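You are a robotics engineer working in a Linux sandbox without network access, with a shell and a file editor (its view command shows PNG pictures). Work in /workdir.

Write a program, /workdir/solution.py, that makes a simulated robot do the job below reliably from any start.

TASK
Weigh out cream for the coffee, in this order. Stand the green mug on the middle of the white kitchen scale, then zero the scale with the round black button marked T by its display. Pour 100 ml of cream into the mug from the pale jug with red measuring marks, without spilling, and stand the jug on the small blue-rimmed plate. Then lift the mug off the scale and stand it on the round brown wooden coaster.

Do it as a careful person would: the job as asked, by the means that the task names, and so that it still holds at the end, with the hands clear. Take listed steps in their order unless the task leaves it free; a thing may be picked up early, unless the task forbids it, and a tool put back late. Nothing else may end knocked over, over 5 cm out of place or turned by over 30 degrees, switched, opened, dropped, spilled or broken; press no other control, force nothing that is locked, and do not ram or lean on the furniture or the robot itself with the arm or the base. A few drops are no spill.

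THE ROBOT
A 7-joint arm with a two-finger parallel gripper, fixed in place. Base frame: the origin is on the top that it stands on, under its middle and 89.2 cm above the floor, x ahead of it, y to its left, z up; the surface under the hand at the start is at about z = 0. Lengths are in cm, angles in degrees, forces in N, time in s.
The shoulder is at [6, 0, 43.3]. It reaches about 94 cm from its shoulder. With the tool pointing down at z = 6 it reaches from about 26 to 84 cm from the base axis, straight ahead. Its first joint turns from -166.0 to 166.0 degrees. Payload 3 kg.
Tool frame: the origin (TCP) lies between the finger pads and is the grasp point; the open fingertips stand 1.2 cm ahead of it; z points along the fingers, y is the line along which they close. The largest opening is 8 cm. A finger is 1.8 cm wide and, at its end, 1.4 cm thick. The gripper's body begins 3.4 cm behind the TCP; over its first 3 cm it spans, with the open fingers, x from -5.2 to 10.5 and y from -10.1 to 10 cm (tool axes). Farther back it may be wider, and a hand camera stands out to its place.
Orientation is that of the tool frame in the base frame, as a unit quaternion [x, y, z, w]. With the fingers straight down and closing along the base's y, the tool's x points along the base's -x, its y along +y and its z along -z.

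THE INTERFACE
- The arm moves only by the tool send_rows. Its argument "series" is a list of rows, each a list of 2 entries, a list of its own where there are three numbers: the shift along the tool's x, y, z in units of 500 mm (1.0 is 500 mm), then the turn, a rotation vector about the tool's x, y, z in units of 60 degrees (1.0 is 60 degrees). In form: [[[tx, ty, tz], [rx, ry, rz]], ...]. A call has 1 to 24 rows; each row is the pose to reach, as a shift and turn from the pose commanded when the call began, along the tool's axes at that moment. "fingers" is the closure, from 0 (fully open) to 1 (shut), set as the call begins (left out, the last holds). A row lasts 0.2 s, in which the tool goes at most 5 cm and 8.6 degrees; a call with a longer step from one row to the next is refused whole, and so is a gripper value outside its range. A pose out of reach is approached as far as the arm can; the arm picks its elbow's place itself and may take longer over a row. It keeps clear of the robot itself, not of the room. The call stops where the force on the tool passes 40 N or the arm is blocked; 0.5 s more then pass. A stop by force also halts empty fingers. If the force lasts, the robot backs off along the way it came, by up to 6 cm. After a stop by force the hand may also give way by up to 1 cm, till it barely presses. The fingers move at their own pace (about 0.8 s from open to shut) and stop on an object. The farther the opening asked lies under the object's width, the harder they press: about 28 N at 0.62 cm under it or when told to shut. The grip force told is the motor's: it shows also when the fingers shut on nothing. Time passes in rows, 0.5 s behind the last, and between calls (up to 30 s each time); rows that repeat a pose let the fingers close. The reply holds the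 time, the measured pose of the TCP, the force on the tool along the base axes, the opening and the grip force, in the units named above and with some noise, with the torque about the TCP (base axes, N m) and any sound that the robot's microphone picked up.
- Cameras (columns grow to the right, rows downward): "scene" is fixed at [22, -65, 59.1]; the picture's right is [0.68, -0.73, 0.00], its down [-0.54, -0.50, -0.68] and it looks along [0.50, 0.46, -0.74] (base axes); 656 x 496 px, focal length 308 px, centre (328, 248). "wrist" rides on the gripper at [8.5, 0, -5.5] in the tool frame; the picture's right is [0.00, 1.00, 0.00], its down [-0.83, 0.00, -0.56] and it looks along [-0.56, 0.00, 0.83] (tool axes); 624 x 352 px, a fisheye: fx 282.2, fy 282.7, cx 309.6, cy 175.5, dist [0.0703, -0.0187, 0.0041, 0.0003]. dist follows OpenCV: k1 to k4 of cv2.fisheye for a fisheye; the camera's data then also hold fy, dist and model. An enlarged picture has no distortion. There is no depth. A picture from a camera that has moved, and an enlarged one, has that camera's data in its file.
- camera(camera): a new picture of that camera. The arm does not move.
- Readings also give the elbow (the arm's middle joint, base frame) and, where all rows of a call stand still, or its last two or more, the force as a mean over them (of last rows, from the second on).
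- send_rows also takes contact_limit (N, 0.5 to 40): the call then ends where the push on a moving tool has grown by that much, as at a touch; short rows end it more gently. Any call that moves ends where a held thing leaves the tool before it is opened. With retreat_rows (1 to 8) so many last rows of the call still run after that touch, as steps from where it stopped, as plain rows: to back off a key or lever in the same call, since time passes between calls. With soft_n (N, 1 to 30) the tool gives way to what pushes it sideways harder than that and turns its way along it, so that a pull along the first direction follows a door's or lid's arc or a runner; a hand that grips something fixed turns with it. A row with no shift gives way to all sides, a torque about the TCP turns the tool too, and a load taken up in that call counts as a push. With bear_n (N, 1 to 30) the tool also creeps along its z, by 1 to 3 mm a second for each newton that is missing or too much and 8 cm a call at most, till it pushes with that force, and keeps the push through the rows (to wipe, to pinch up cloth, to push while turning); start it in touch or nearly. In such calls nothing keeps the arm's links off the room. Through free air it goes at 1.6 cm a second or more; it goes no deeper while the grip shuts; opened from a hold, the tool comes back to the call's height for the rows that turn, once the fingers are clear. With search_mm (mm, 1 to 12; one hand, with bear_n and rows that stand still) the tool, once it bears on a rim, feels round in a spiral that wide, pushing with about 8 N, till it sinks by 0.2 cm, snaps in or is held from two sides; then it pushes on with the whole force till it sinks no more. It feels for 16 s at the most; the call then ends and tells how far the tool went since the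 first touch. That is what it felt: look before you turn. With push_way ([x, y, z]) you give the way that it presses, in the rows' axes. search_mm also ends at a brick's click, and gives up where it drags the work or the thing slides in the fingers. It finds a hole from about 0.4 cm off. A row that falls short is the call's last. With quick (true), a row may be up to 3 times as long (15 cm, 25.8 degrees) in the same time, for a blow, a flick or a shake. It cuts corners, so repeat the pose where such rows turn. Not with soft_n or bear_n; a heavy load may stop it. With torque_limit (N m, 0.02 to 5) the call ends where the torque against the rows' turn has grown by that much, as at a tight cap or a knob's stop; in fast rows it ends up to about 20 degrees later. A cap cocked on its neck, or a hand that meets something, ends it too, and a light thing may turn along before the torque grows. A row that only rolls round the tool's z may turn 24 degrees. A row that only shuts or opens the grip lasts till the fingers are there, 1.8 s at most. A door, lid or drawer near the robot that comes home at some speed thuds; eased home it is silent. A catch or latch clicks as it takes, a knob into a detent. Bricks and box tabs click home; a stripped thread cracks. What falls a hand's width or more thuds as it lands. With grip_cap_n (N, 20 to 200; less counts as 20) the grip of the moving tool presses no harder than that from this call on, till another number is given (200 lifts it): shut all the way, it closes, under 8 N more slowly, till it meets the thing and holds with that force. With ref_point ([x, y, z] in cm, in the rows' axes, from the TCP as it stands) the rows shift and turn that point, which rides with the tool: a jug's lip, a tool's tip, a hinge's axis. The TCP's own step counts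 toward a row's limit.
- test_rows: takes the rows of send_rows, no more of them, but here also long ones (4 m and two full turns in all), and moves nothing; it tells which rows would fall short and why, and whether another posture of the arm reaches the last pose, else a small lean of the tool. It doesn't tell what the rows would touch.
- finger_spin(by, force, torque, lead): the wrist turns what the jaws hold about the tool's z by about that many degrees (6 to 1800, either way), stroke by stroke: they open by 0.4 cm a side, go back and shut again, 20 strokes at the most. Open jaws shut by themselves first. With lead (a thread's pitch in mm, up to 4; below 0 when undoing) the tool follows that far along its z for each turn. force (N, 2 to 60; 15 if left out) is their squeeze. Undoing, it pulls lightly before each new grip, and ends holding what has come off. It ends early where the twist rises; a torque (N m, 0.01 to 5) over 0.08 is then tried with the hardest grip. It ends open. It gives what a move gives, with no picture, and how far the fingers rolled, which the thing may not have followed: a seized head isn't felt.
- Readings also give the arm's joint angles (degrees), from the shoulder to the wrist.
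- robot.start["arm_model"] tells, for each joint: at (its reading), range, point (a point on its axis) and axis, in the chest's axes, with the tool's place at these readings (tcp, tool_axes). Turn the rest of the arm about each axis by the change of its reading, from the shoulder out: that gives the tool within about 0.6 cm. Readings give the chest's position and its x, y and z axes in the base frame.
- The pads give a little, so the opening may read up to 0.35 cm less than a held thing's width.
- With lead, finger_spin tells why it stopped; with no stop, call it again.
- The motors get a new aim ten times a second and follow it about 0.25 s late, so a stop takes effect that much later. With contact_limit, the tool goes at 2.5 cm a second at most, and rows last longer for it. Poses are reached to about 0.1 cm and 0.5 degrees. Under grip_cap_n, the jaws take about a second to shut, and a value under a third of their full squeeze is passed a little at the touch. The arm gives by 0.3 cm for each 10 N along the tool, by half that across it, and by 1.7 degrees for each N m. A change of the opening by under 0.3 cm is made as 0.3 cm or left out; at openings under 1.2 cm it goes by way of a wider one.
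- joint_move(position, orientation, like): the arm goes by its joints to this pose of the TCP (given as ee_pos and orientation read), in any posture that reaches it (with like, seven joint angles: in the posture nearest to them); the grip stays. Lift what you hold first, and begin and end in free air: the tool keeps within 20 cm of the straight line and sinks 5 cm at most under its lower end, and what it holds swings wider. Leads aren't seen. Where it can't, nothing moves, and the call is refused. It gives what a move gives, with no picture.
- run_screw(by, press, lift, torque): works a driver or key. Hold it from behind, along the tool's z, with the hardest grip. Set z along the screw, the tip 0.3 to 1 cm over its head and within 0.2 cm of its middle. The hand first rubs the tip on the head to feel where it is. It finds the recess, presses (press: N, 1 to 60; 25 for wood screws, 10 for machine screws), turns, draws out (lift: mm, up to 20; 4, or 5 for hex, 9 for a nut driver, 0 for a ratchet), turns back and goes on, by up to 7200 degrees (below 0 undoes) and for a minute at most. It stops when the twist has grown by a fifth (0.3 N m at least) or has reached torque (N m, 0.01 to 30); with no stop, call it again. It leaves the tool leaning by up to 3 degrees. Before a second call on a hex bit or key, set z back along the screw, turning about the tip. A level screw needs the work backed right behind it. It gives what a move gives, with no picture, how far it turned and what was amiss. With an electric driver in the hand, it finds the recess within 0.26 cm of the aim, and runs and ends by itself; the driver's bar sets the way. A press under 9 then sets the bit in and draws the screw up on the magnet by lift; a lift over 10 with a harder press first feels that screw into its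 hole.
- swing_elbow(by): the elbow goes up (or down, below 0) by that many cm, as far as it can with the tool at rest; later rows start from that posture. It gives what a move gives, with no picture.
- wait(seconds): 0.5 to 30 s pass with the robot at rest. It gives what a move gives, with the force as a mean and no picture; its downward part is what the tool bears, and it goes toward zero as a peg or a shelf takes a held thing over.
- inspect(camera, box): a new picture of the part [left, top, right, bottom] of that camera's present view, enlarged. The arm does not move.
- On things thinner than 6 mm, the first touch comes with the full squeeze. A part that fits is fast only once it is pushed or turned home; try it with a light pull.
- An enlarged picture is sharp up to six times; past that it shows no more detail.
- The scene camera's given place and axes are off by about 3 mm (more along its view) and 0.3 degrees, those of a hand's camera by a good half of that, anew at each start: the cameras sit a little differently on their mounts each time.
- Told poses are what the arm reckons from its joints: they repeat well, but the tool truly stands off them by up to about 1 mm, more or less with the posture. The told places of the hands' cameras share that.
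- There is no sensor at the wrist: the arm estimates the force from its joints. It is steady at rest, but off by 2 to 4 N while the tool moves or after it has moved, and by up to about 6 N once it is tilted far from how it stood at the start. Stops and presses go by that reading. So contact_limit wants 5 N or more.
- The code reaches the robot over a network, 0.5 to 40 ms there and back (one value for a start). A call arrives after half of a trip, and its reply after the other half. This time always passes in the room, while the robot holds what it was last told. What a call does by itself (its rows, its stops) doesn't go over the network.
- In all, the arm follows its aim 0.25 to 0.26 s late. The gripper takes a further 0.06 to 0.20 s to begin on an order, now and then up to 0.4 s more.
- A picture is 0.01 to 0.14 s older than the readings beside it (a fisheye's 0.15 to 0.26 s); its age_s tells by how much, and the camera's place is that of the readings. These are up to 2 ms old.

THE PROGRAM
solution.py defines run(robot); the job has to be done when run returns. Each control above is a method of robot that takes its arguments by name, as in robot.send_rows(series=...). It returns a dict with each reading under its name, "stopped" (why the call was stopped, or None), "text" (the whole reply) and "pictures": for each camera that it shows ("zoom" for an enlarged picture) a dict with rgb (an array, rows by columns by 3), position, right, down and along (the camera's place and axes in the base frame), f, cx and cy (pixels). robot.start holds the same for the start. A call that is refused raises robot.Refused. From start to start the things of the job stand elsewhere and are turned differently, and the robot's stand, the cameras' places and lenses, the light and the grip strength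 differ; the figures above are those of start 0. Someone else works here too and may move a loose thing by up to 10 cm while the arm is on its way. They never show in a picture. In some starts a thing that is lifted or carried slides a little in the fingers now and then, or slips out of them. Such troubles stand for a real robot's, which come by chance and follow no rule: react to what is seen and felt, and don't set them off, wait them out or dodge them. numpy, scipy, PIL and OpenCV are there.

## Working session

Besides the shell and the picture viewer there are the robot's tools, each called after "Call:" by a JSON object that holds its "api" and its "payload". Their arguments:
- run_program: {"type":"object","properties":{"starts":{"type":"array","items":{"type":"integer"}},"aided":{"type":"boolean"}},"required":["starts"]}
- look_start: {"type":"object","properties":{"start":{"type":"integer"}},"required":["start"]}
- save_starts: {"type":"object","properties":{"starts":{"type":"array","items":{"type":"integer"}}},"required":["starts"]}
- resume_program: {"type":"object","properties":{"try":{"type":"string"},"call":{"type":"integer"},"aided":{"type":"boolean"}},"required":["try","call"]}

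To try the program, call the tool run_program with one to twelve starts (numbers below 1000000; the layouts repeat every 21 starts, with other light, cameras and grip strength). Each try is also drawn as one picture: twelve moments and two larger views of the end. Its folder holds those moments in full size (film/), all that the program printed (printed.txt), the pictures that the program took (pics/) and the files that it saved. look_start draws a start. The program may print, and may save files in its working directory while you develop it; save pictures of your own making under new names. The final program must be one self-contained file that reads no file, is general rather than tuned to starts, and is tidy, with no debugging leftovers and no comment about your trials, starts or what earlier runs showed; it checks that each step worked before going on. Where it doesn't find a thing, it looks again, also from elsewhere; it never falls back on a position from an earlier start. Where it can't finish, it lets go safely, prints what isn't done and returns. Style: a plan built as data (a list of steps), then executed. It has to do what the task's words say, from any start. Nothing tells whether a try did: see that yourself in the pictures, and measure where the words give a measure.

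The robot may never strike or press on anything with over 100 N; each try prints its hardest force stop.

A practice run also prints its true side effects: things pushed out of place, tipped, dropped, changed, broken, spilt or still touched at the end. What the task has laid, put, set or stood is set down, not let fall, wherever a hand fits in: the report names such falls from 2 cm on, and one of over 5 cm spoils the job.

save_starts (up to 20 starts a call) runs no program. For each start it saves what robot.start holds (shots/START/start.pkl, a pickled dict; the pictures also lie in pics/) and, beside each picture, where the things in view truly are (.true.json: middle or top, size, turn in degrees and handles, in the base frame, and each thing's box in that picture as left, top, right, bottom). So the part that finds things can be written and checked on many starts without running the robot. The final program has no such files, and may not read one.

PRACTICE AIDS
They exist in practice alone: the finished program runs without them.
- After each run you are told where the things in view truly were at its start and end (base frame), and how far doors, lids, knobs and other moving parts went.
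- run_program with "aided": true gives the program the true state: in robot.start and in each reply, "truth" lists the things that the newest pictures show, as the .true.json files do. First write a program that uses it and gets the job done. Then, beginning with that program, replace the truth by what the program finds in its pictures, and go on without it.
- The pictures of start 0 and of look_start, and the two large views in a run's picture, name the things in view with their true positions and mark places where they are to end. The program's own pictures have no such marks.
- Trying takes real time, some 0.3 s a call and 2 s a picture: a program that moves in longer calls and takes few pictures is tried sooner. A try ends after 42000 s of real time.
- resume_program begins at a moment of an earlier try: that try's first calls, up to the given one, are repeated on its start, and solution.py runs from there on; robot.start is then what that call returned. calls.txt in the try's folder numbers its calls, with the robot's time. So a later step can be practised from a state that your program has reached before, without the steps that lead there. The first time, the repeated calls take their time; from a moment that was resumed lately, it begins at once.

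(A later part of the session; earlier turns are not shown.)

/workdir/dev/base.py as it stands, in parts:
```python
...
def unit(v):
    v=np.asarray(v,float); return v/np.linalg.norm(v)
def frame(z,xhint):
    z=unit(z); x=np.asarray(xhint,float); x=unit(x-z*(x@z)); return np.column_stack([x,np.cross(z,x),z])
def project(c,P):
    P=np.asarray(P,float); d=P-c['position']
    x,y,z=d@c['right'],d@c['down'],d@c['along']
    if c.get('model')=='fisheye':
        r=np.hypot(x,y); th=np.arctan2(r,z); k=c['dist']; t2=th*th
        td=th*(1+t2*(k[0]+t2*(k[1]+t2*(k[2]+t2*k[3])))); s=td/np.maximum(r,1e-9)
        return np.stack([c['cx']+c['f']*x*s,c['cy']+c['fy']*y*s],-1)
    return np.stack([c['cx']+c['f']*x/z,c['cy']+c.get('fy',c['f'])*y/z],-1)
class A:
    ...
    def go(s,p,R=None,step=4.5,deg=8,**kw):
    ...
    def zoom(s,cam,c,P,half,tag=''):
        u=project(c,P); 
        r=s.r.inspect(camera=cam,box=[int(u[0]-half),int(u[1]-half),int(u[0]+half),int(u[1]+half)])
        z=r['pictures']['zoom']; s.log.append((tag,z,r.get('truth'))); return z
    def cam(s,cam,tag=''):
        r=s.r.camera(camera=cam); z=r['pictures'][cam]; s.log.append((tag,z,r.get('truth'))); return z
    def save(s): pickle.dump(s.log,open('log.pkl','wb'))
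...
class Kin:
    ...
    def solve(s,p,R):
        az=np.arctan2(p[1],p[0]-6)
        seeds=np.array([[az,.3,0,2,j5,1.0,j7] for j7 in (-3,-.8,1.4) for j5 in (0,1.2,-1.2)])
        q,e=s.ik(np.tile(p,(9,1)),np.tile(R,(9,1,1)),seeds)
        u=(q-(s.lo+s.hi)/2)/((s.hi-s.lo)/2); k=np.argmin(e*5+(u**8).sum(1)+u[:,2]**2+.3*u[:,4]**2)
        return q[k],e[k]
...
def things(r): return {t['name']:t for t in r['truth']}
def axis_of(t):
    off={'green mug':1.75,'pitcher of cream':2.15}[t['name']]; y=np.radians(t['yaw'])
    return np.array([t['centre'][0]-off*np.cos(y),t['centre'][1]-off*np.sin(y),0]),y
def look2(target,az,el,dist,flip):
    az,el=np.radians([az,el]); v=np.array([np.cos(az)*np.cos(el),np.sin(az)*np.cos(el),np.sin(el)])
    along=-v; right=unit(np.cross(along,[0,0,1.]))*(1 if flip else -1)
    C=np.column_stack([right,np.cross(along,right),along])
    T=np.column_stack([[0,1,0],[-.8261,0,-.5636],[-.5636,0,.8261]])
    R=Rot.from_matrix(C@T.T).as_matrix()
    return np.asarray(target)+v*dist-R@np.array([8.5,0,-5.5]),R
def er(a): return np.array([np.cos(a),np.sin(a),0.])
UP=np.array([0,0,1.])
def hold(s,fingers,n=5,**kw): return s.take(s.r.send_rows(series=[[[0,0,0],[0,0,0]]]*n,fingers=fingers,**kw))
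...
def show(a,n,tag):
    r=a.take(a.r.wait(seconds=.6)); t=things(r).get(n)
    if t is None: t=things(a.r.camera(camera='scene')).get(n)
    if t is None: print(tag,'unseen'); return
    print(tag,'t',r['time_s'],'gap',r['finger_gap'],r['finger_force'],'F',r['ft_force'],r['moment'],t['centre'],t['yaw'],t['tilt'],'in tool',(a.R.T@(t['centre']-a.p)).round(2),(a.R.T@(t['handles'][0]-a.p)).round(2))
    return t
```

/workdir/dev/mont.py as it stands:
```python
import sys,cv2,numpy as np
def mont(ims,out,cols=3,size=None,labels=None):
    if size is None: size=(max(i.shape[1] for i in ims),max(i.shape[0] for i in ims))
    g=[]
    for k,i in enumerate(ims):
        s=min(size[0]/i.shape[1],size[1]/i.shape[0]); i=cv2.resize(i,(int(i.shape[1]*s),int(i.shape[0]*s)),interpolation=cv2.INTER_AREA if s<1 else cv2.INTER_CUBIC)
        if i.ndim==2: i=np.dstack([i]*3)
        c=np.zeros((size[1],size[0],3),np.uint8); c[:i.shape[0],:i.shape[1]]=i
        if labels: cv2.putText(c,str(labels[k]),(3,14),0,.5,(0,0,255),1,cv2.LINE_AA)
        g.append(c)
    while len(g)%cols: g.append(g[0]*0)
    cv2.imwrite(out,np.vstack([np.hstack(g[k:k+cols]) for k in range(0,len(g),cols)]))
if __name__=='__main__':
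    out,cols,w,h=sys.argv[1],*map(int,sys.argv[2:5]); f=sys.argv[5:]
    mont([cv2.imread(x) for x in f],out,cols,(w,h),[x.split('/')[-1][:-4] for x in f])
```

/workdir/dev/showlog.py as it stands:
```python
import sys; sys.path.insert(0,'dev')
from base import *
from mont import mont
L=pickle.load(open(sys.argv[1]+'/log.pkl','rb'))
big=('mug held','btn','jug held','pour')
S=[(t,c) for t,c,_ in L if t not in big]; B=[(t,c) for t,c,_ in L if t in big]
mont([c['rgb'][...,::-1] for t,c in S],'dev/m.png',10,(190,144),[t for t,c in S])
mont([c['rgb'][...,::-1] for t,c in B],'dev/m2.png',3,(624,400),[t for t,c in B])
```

View /workdir/dev/m.png

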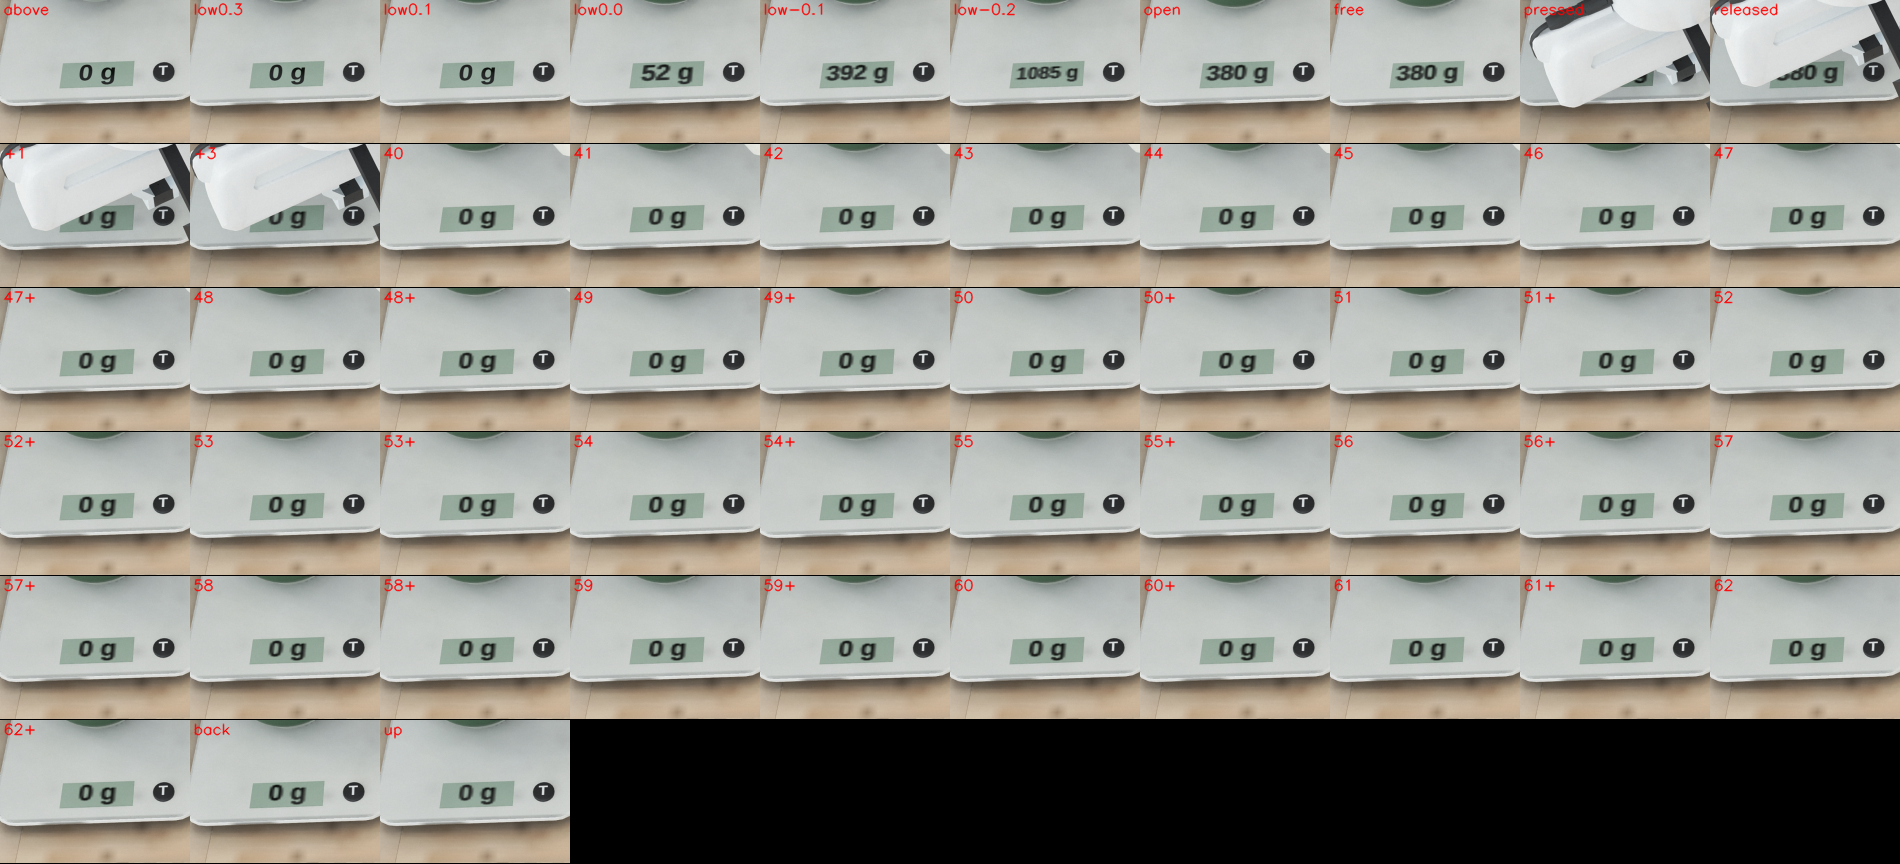

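View /workdir/dev/m2.png

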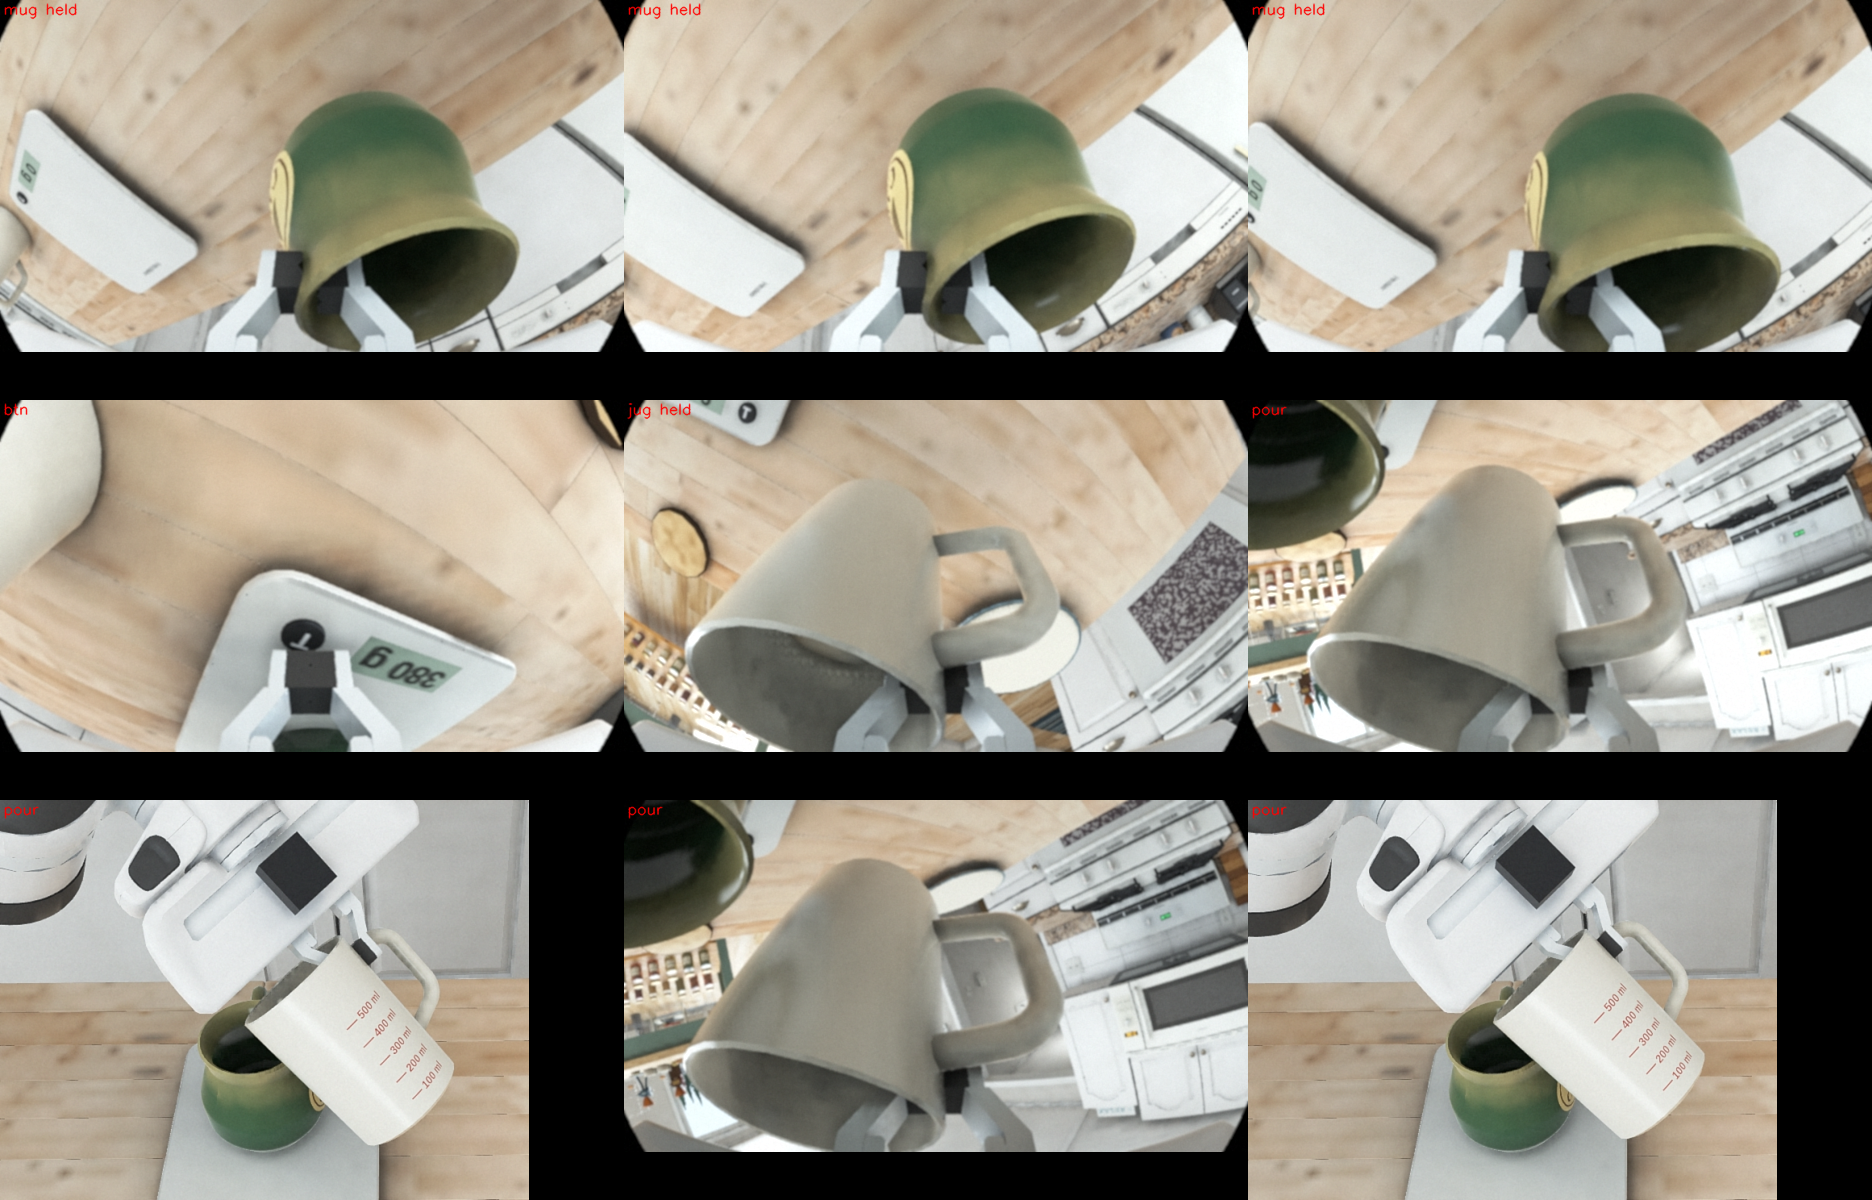

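```bash
cd /workdir; cat >> dev/base.py <<'E'
def rot(ax,deg): return Rot.from_rotvec(unit(ax)*np.radians(deg)).as_matrix()
_go=A.go
def go2(s,p,R=None,**kw):
    q0=s.last['joint angles']; p0,R0=s.p,s.R; r=_go(s,p,R,**kw)
    s.__dict__.setdefault('moves',[]).append((q0,p0,R0,np.array(p),R0 if R is None else R,r['joint angles'],r['stopped'],'out of reach' in r['text'],kw)); return r
A.go=go2
def _save(s): pickle.dump(s.log,open('log.pkl','wb')); pickle.dump(s.moves,open('moves.pkl','wb'))
A.save=_save
E
cat > dev/e5.py <<'E'
def run(robot):
    a=A(robot); T=things(robot.start); n='green mug'; sc=robot.start['pictures']['scene']
    pan=np.array(T['kitchen scale pan']['top']); sy=np.radians(T['kitchen scale pan']['yaw']); btn=np.array(T['kitchen scale tare button']['handles'][0])
    disp=btn-5.5*er(sy)
    def read(tag): a.zoom('scene',sc,disp,28,tag)
    p=np.array([55,-25,45.]); v=unit(p+[0,0,6]-sc['position']); s=unit(np.cross(v,UP)); z=np.cross(v,s)
    for k,x in enumerate([s,v,-s]):
        R=frame(z,x); a.hold(.7); a.jp(p,R); a.go(p,R); c=a.zoom('scene',sc,p+[0,0,10],120,'hand'); c['pose']=(a.p,a.R); a.cam('wrist','hand')
    c,y=axis_of(T[n]); e=er(y+np.radians(90)); p=c+3.55*e+9.05*UP
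    R=rot(np.cross(UP,e),8)@frame(-UP,-er(y)); R=R@rot([0,1,0],-25)
    a.hold(.7); a.jp(p+14*UP,R); a.go(p+3*UP,R); a.go(p,R,step=1); show(a,n,'at')
    a.hold(1.0); show(a,n,'shut')
    a.go(p+5*UP,R,step=1); show(a,n,'lifted'); a.cam('wrist','mug held')
    Q=rot(UP,10); p2=pan+Q@(p-c); R2=Q@R
    a.go(p2+5*UP,R2,step=2,deg=4); a.go(p2+.6*UP,R2,step=1); r=a.go(p2-.6*UP,R2,step=.1,contact_limit=5); print(a.p-p2); show(a,n,'down'); read('down')
    a.hold(.7); read('open'); a.go(p2+12*UP,R2); read('free'); show(a,n,'free')
    away=unit((btn-pan)*[1,1,0]); R=frame(-UP,away)
    a.hold(1.0); a.go(btn+20*UP); a.jp(btn+20*UP,R); a.go(btn+2.2*UP,R)
    r=a.go(btn+.5*UP,R,step=.2,contact_limit=6); a.go(btn+22*UP,R)
    n='pitcher of cream'
    c,y=axis_of(T[n]); e=er(y-np.radians(80)); d=-e
    p=c+4.15*e+10.3*UP; R=frame(-UP,np.cross(UP,e))
    if R[0,0]>0: R=R@rot(UP,180)
    a.hold(.7); a.jp(p+14*UP,R); a.go(p,R,step=2); a.hold(1.0); a.go(p+8*UP,R,step=1); show(a,n,'lifted'); a.cam('wrist','jug held')
    lip=c+4.3*d+12*UP; off=p-lip; Y=rot(UP,-20); d=Y@d; off=Y@off; R1=Y@R; ax=np.cross(UP,d); print('pour dir',d)
    L=pan-1.2*d+(9.9+3.6)*UP
    def pose(th,L): Q=rot(ax,th); return L+Q@off,Q@R1
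    a.go(*pose(0,L-5*d+6*UP),step=2)
    for th,dl in [(15,-3*d+3*UP),(30,-1*d+1.5*UP),(42,0*d+.8*UP),(50,0*d)]: a.go(*pose(th,L+dl),step=2,deg=4)
    for th in np.arange(52,66.1,1.0):
        r=a.go(*pose(th,L)); read('%d'%th); t=things(r).get(n,{}); print(th,r['time_s'],t.get('tilt'),r['text'].split('chest axes')[1][70:],r['joint angles'])
        if th in (58,62): a.cam('wrist','pour'); a.zoom('scene',sc,L,70,'pour')
        for k in (1,2):
            robot.wait(seconds=k); read('%d+%d'%(th,k))
    a.go(*pose(35,L+2*UP),deg=4); read('back'); a.go(*pose(0,L-5*d+6*UP),step=2,deg=4); read('up'); show(a,n,'after')
    a.go(p+8*UP,R,step=2); a.go(p,R,step=.5); a.hold(.7); a.go(p+12*UP,R); read('end')
    a.save()
E
cat dev/base.py dev/e5.py > solution.py; sed -i "s/'pour')/'pour','hand')/" dev/showlog.py
```

```text
(no output)
```

Call:
{"api": "run_program", "payload": {"starts": [0], "aided": true}}

```text
start 0: the program crashed; ended at 6 s after 4 calls; force stops 0; side effects: none; picture: runs/007_start0/film.png
truly, at the start (base frame, cm): green mug middle [34.5, 0.9, 4.9], turned 5.0 degrees; kitchen scale pan top [46.2, -24.8, 1.8], turned -45.0 degrees; kitchen scale tare button middle [42.7, -36.0, 1.9], slid to -0.0 (shut 0.0, open 0.2); pitcher of cream middle [53.3, -47.1, 6.0], turned 9.0 degrees; used side plate middle [60.9, -68.4, 1.0], turned -137.0 degrees; birch coaster middle [25.2, -44.5, 0.4], turned 52.0 degrees; kitchen scale middle [44.9, -26.1, 0.9], turned -45.0 degrees
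truly, at the end (base frame, cm): green mug middle [34.5, 0.9, 4.9], turned 5.0 degrees; kitchen scale pan top [46.2, -24.8, 1.8], turned -45.0 degrees; kitchen scale tare button middle [42.7, -36.0, 1.9], slid to -0.0 (shut 0.0, open 0.2); pitcher of cream middle [53.3, -47.1, 6.0], turned 9.0 degrees; used side plate middle [60.9, -68.4, 1.0], turned -137.0 degrees; birch coaster middle [25.2, -44.5, 0.4], turned 52.0 degrees; kitchen scale middle [44.9, -26.1, 0.9], turned -45.0 degrees
truly, parts that move: kitchen scale tare button slides from 0 (shut) to 2 (open) mm: -0 at the start, -0 to -0 on the way, -0 at the end
jp [ 55. -25.  45.] e 0.00 [ -25.    1.    1.  114.   -9.   67. -161.] [-27.6, 0.9, 3.3, 114.3, -9.6, 67.3, -160.7] dt 3.4 None fkerr [ 0.02 -0.01  0.03]
Traceback (most recent call last):
  File "solution.py", line 129, in run
    R=frame(z,x); a.hold(.7); a.jp(p,R); a.go(p,R); c=a.zoom('scene',sc,p+[0,0,10],120,'hand'); c['pose']=(a.p,a.R); a.cam('wrist','hand')
                                                      ~~~~~~^^^^^^^^^^^^^^^^^^^^^^^^^^^^^^^^^^
  File "solution.py", line 36, in zoom
    r=s.r.inspect(camera=cam,box=[int(u[0]-half),int(u[1]-half),int(u[0]+half),int(u[1]+half)])
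Refused: -156 is not a number from 0 to 496
```

```bash
cd /workdir; python3 - <<'E'
s=open('dev/base.py').read()
s=s.replace("box=[int(u[0]-half),int(u[1]-half),int(u[0]+half),int(u[1]+half)]","box=[max(0,int(u[0]-half)),max(0,int(u[1]-half)),min(c['rgb'].shape[1],int(u[0]+half)),min(c['rgb'].shape[0],int(u[1]+half))]")
open('dev/base.py','w').write(s)
s=open('dev/e5.py').read()
s=s.replace("p=np.array([55,-25,45.])","p=np.array([58,-28,27.])").replace("p+[0,0,10],120","p+[0,0,6],95")
s=s.replace("R=frame(z,x); a.hold","R=frame(z*np.sign(-z[2]),x); a.hold")
s=s.replace("    c,y=axis_of(T[n]); e=er(y+np.radians(90))","    p,R=look2(sc['position'],60,-10,45,False); a.jp(p,R); a.cam('wrist','hand'); a.jp([45,-10,35],frame(-UP,[-1,0,0]))\n    c,y=axis_of(T[n]); e=er(y+np.radians(90))")
open('dev/e5.py','w').write(s)
E
python3 -c "
import sys; sys.path.insert(0,'dev')
from base import *
st=pickle.load(open('shots/0/start.pkl','rb')); k=Kin(st); sc=st['pictures']['scene']
p=np.array([58,-28,27.]); v=unit(p+[0,0,6]-sc['position']); s=unit(np.cross(v,UP)); z=np.cross(v,s)
for x in [s,v,-s]: q,e=k.solve(p,frame(z*np.sign(-z[2]),x)); print(np.degrees(q).round(),e)
p,R=look2(sc['position'],60,-10,45,False);q,e=k.solve(p,R); print(p,np.degrees(q).round(),e)
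"; cat dev/base.py dev/e5.py > solution.py
```

```text
[ -22.   25.    0.  109.  -29.   60. -140.] 3.424433444387804e-14
[ 38.  54. -70. 109.  28.  60.  92.] 2.8699538967017114e-14
[-17.  25.  -5. 109. -27.  60.  38.] 2.5966959166835098e-14
[ 39.90271456 -33.99158879  56.76891916] [-113.  -63.   67.  133.   -6.   52.   74.] 1.3549104513371112e-14
```

Call:
{"api": "run_program", "payload": {"starts": [0], "aided": true}}

```text
start 0: the program ran to its end; ended at 171 s after 160 calls; force stops 0; side effects: spilled 129 ml or g; something was spilt; picture: runs/008_start0/film.png
truly, at the start (base frame, cm): green mug middle [34.5, 0.9, 4.9], turned 5.0 degrees; kitchen scale pan top [46.2, -24.8, 1.8], turned -45.0 degrees; kitchen scale tare button middle [42.7, -36.0, 1.9], slid to -0.0 (shut 0.0, open 0.2); pitcher of cream middle [53.3, -47.1, 6.0], turned 9.0 degrees; used side plate middle [60.9, -68.4, 1.0], turned -137.0 degrees; birch coaster middle [25.2, -44.5, 0.4], turned 52.0 degrees; kitchen scale middle [44.9, -26.1, 0.9], turned -45.0 degrees
truly, at the end (base frame, cm): green mug middle [34.5, 0.9, 4.9], turned 5.0 degrees; kitchen scale pan top [46.2, -24.8, 1.8], turned -45.0 degrees; pitcher of cream middle [53.3, -47.4, 6.0], turned 12.0 degrees; used side plate middle [60.9, -68.4, 1.0], turned -137.0 degrees; birch coaster middle [25.2, -44.5, 0.4], turned 52.0 degrees; kitchen scale middle [44.9, -26.1, 0.9], turned -45.0 degrees
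truly, parts that move: kitchen scale tare button slides from 0 (shut) to 2 (open) mm: -0 at the start, -0 to 1.5 on the way, -0 at the end
] [-32.3, -23.0, 77.3, 171.1, 133.1, 0.2, -93.0] dt 3.9 None fkerr [0.02 0.07 0.02]
at t 34.1 gap 2.4 0.0 F [-0.8, 0.1, -0.6] [-0.11, -0.06, 0.03] [34.5, 0.9, 4.9] 5.0 0 in tool [ 6.12 -0.97 17.39] [ 0.47 -1.11 18.82]
shut t 37.1 gap 0.0 21.6 F [-0.8, 0.2, -0.6] [-0.1, -0.07, 0.01] [34.5, 0.9, 4.9] 5.0 0 in tool [ 6.12 -0.97 17.39] [ 0.47 -1.11 18.82]
lifted t 38.9 gap 0.0 21.2 F [-0.8, 0.1, -0.5] [-0.1, -0.07, 0.02] [34.5, 0.9, 4.9] 5.0 0 in tool [ 6.12 -0.97 17.39] [ 0.47 -1.11 18.82]
[-0.04119239  0.01096332 -0.54      ]
down t 48.3 gap 0.0 22.3 F [-0.1, -2.0, 0.8] [0.11, 0.03, 0.17] [34.5, 0.9, 4.9] 5.0 0 in tool [ 5.14 24.78 -0.16] [-0.38 23.67  1.36]
free t 52.5 gap 2.4 0.0 F [-0.7, -1.1, -1.3] [-0.02, -0.26, 0.04] [34.5, 0.9, 4.9] 5.0 0 in tool [10.34 26.49 10.93] [ 4.82 25.38 12.45]
jp [ 42.7 -36.   22.1] e 0.00 [ -45.   15.    1.  135.   -0.   30. -117.] [-45.7, 14.7, 1.2, 134.9, -0.8, 30.1, -116.6] dt 4.5 None fkerr [ 0.06 -0.    0.04]
stopped stopped in row 9: the force on the tool changed by as much as was asked; the commanded pose now lies on the row's line, as far along as the tool got
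jp [ 52.5 -51.4  24.3] e 0.00 [-47.  37.  -0.  93.   0.  50. -67.] [-47.3, 37.6, -0.7, 92.2, 0.6, 50.3, -67.1] dt 1.9 None fkerr [0.02 0.01 0.04]
lifted t 77.0 gap 0.48 27.9 F [0.7, -0.3, -6.2] [-0.21, -0.02, -0.1] [53.1, -47.2, 13.9] 12.0 2 in tool [-1.98  3.7   4.34] [-7.75  2.94  4.35]
pour dir [0.01745241 0.9998477  0.        ]
52.0 84.8 53  [43.2, 55.7, -72.0, 144.1, -36.5, -1.2, 26.5]
53.0 89.6 54  [43.9, 56.4, -72.1, 144.1, -36.2, -0.6, 27.0]
54.0 94.4 55  [45.0, 57.8, -72.6, 144.2, -35.8, -0.5, 27.7]
55.0 99.4 56  [45.9, 58.9, -72.9, 144.6, -35.3, -1.0, 28.7]
56.0 104.2 57  [46.7, 59.6, -73.0, 144.6, -35.2, -0.4, 28.9]
57.0 109.0 58  [47.6, 60.9, -73.3, 144.9, -34.9, -0.3, 29.6]
58.0 113.9 59  [48.7, 62.1, -73.5, 145.1, -34.4, -0.1, 30.5]
59.0 118.7 60  [49.1, 62.8, -73.5, 145.0, -34.4, 0.4, 30.6]
60.0 123.6 61  [50.3, 63.9, -73.8, 145.3, -34.0, 0.6, 31.4]
61.0 128.5 62  [50.9, 65.0, -73.7, 145.3, -33.7, 0.9, 31.9]
62.0 133.3 63  [52.0, 66.5, -74.0, 145.7, -33.4, 0.6, 32.8]
63.0 138.2 64  [52.7, 66.5, -74.0, 145.7, -33.1, 1.9, 32.9]
64.0 143.0 65  [53.1, 67.7, -74.0, 145.7, -33.1, 1.6, 33.2]
65.0 147.9 66  [54.2, 68.9, -73.9, 145.8, -32.3, 2.6, 34.4]
66.0 152.7 67  [54.8, 70.0, -74.0, 146.1, -32.5, 2.3, 34.6]
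after t 162.5 gap 0.48 28.3 F [-0.3, -0.7, -5.1] [-0.07, -0.07, -0.05] [48.0, -35.8, 15.2] -9.0 1 in tool [-1.98  3.65  4.36] [-7.69  2.96  4.33]
```

```bash
cd /workdir; head -8 runs/008_start0/printed.txt | cut -c1-260; python3 dev/showlog.py runs/008_start0
```

```text
jp [ 58. -28.  27.] e 0.00 [ -22.   25.    0.  109.  -29.   60. -140.] [-23.0, 24.6, 1.2, 109.2, -29.4, 60.5, -139.6] dt 2.9 None fkerr [0.05 0.   0.02]
jp [ 58. -28.  27.] e 0.00 [ 38.  54. -70. 109.  28.  60.  92.] [38.5, 54.5, -70.0, 109.3, 28.8, 60.4, 92.4] dt 6.2 None fkerr [-0.    0.03  0.03]
jp [ 58. -28.  27.] e 0.00 [-17.  25.  -5. 109. -27.  60.  38.] [-17.0, 24.6, -5.4, 109.4, -26.3, 59.6, 38.3] dt 2.6 None fkerr [0.02 0.02 0.01]
jp [ 39.9 -34.   56.8] e 0.00 [-113.  -63.   67.  133.   -6.   52.   74.] [-112.5, -62.3, 66.9, 133.3, -7.3, 52.0, 74.9] dt 3.5 None fkerr [ 0.02  0.03 -0.06]
jp [ 45 -10  35] e 0.00 [-15. -19.   0. 152.   0.  47. -14.] [-14.4, -18.5, 0.2, 151.7, -0.2, 46.6, -14.1] dt 3.5 None fkerr [0.01 0.03 0.  ]
jp [32.4  4.3 23. ] e 0.00 [-32. -23.  77. 171. 132.   1. -92.] [-32.3, -23.0, 77.3, 171.1, 133.1, 0.2, -93.0] dt 3.9 None fkerr [0.02 0.07 0.02]
at t 34.1 gap 2.4 0.0 F [-0.8, 0.1, -0.6] [-0.11, -0.06, 0.03] [34.5, 0.9, 4.9] 5.0 0 in tool [ 6.12 -0.97 17.39] [ 0.47 -1.11 18.82]
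shut t 37.1 gap 0.0 21.6 F [-0.8, 0.2, -0.6] [-0.1, -0.07, 0.01] [34.5, 0.9, 4.9] 5.0 0 in tool [ 6.12 -0.97 17.39] [ 0.47 -1.11 18.82]
```

View /workdir/dev/m.png

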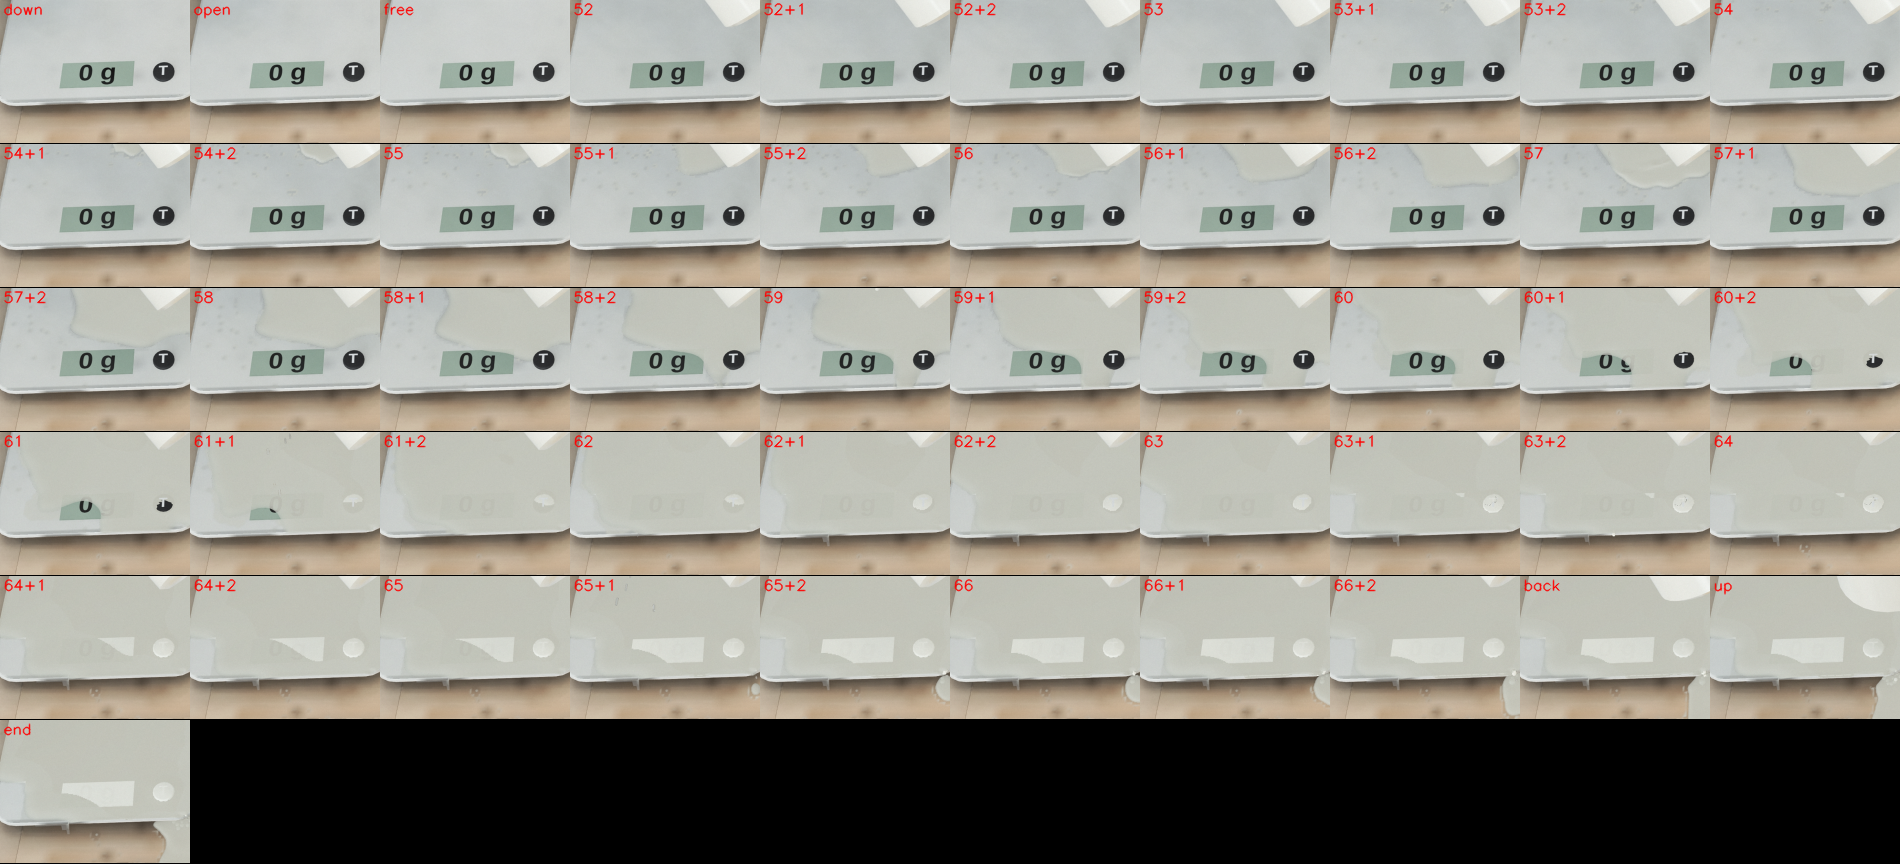

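View /workdir/dev/m2.png

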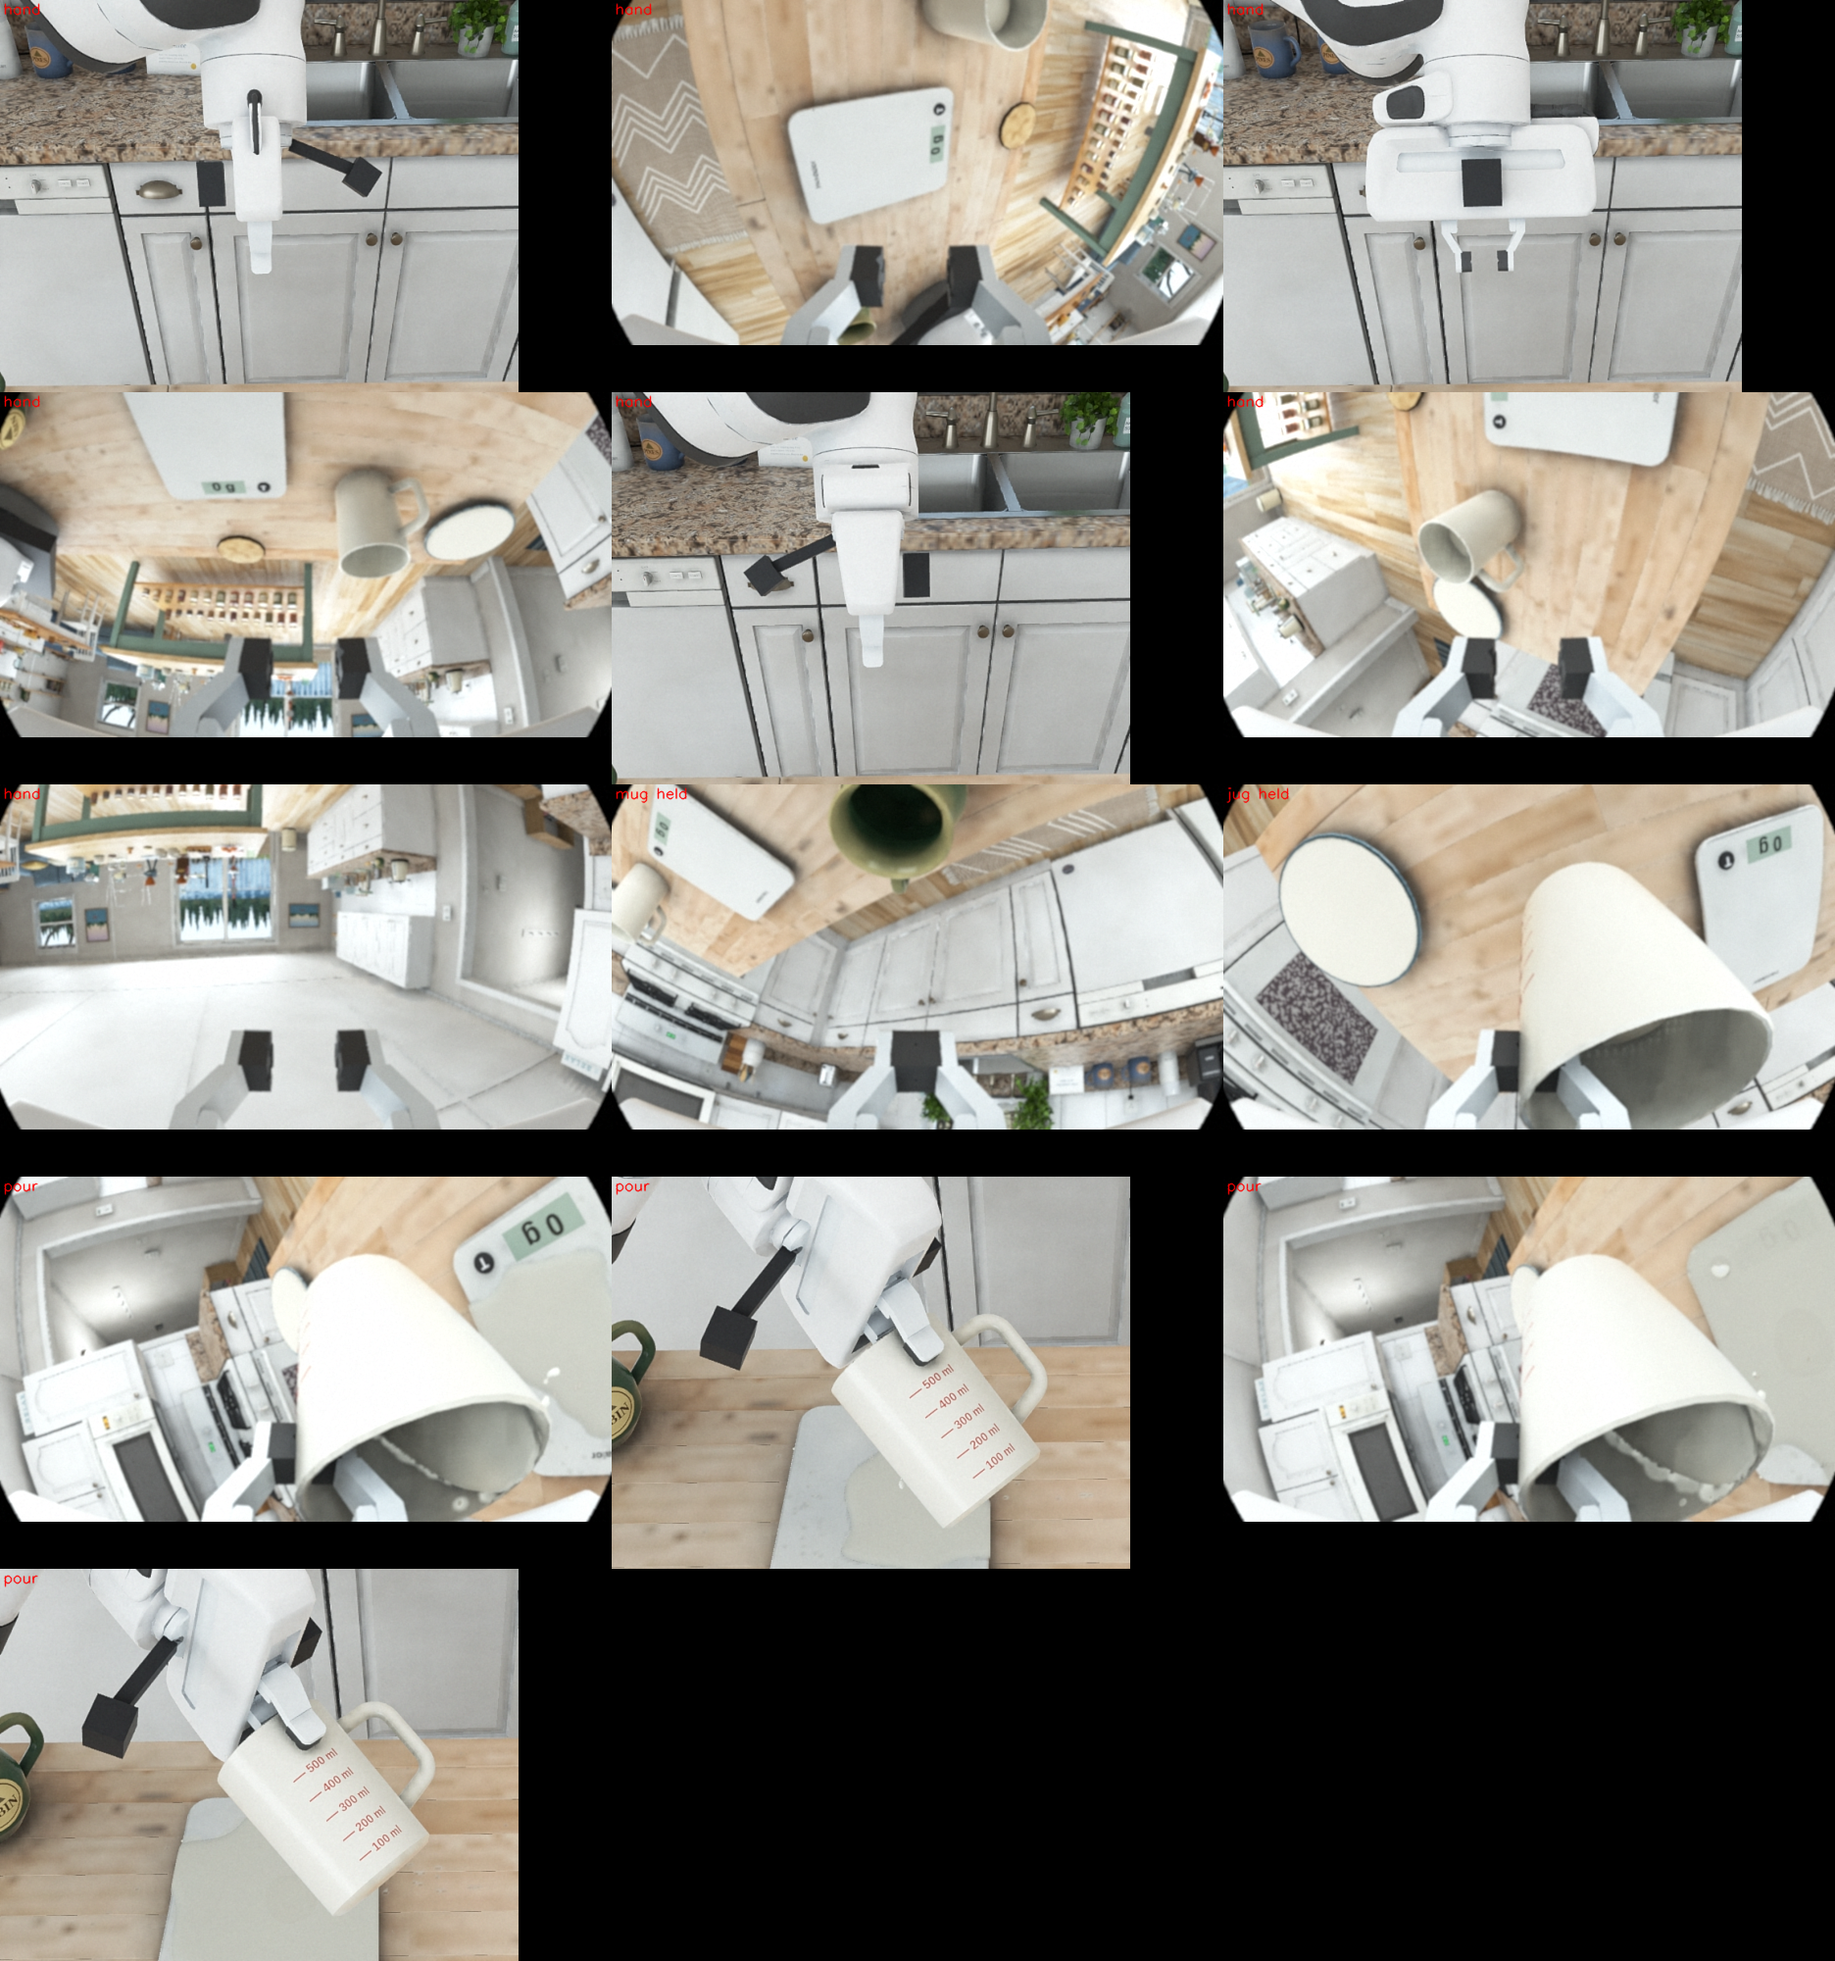

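```bash
cd /workdir; cat > dev/meas.py <<'E'
import sys; sys.path.insert(0,'dev')
from base import *
from mont import mont
L=pickle.load(open('runs/008_start0/log.pkl','rb'))
out=[]
for tag,c,tr in L:
    if 'pose' not in c: continue
    p,R=c['pose']; ax=0 if abs(c['along']@R[:,0])<.5 else 1
    xs=np.arange(-14,14,1/22); zs=np.arange(-24,3,1/22); X,Z=np.meshgrid(xs,zs); P=p+X[...,None]*R[:,ax]+Z[...,None]*R[:,2]
    u=project(c,P).astype(np.float32); im=cv2.remap(c['rgb'],u[...,0]-.5,u[...,1]-.5,cv2.INTER_CUBIC)[...,::-1].copy()
    for g in range(-14,15,2): cv2.line(im,((g+14)*22,0),((g+14)*22,999),(0,0,255) if g%10==0 else (255,160,0),1)
    for g in range(-24,3,2): cv2.line(im,(0,(24+g)*22),(999,(24+g)*22),(0,0,255) if g%10==0 else (255,160,0),1)
    out.append(im); print(ax,R.T@(c['position']-p))
mont(out,'dev/m2.png',3)
E
python3 dev/meas.py
cat > dev/e6.py <<'E'
def run(robot):
    a=A(robot); T=things(robot.start); n='green mug'; sc=robot.start['pictures']['scene']
    pan=np.array(T['kitchen scale pan']['top']); sy=np.radians(T['kitchen scale pan']['yaw']); btn=np.array(T['kitchen scale tare button']['handles'][0])
    disp=btn-5.5*er(sy)
    def read(tag): a.zoom('scene',sc,disp,28,tag)
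    c,y=axis_of(T[n]); e=er(y+np.radians(-90)); p=c+3.55*e+9.05*UP
    R=rot(np.cross(UP,e),8)@frame(-UP,-er(y)); R=R@rot([0,1,0],25)
    a.hold(.7); a.jp(p+14*UP,R); a.go(p+3*UP,R); a.go(p,R,step=1); show(a,n,'at')
    r=a.hold(1.0); show(a,n,'shut')
    if r['finger_gap']<.3: return
    a.go(p+5*UP,R,step=1); show(a,n,'lifted'); a.cam('wrist','mug held')
    Q=rot(UP,10); p2=pan+Q@(p-c); R2=Q@R
    a.go(p2+5*UP,R2,step=2,deg=4); a.go(p2+.6*UP,R2,step=1); r=a.go(p2-.6*UP,R2,step=.1,contact_limit=5); print(a.p-p2); show(a,n,'down'); read('down')
    a.hold(.7); read('open'); a.go(p2+12*UP,R2); read('free'); t=show(a,n,'free'); mc=axis_of(t)[0]; print(mc,pan)
    if np.linalg.norm((mc-pan)[:2])>1: return
    away=unit((btn-pan)*[1,1,0]); R=frame(-UP,away)
    a.hold(1.0); a.go(a.p*[1,1,0]+24*UP); a.jp(btn+22*UP,R); a.go(btn+2.2*UP,R)
    r=a.go(btn+.5*UP,R,step=.2,contact_limit=6); a.go(btn+22*UP,R)
    n='pitcher of cream'
    c,y=axis_of(T[n]); e=er(y-np.radians(80)); d=-e
    p=c+4.15*e+10.3*UP; R=frame(-UP,np.cross(UP,e))
    if R[0,0]>0: R=R@rot(UP,180)
    a.hold(.7); a.jp(p+14*UP,R); a.go(p,R,step=2); a.hold(1.0); a.go(p+8*UP,R,step=1); show(a,n,'lifted'); a.cam('wrist','jug held')
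    lip=c+4.3*d+12*UP; off=p-lip; Y=rot(UP,-20); d=Y@d; off=Y@off; R1=Y@R; ax=np.cross(UP,d); print('pour dir',d)
    L=mc+(1.8+9.9+4.2)*UP-.3*d
    def pose(th,L): Q=rot(ax,th); return L+Q@off,Q@R1
    a.go(*pose(0,L-6*d+6*UP),step=2)
    for th,dl in [(15,-4*d+3*UP),(30,-2*d+1.5*UP),(42,-.5*d+.8*UP),(50,0*d)]: a.go(*pose(th,L+dl),step=2,deg=4)
    for th in np.arange(52,62.1,1.0):
        r=a.go(*pose(th,L)); read('%d'%th); t=things(r).get(n,{}); print(th,r['time_s'],t.get('tilt'),r['text'].split('chest axes')[1][70:],r['joint angles'])
        if th in (56,58,60,62): a.cam('wrist','pour'); a.zoom('scene',sc,L,50,'pour')
        for k in (1,2,4):
            robot.wait(seconds=k); read('%d+%d'%(th,k))
    a.go(*pose(35,L+2*UP),deg=4); read('back'); a.go(*pose(0,L-6*d+6*UP),step=2,deg=4); read('up'); show(a,n,'after')
    a.go(p+8*UP,R,step=2); a.go(p,R,step=.5); a.hold(.7); a.go(p+12*UP,R); read('end')
    a.save()
E
cat dev/base.py dev/e6.py > solution.py
```

```text
0 [ 3.33697407e-02  6.05511580e+01 -5.16503111e+00]
1 [-60.55706773  -0.38247872  -5.36892527]
0 [ -0.19020458 -60.56509304  -5.3411354 ]
```

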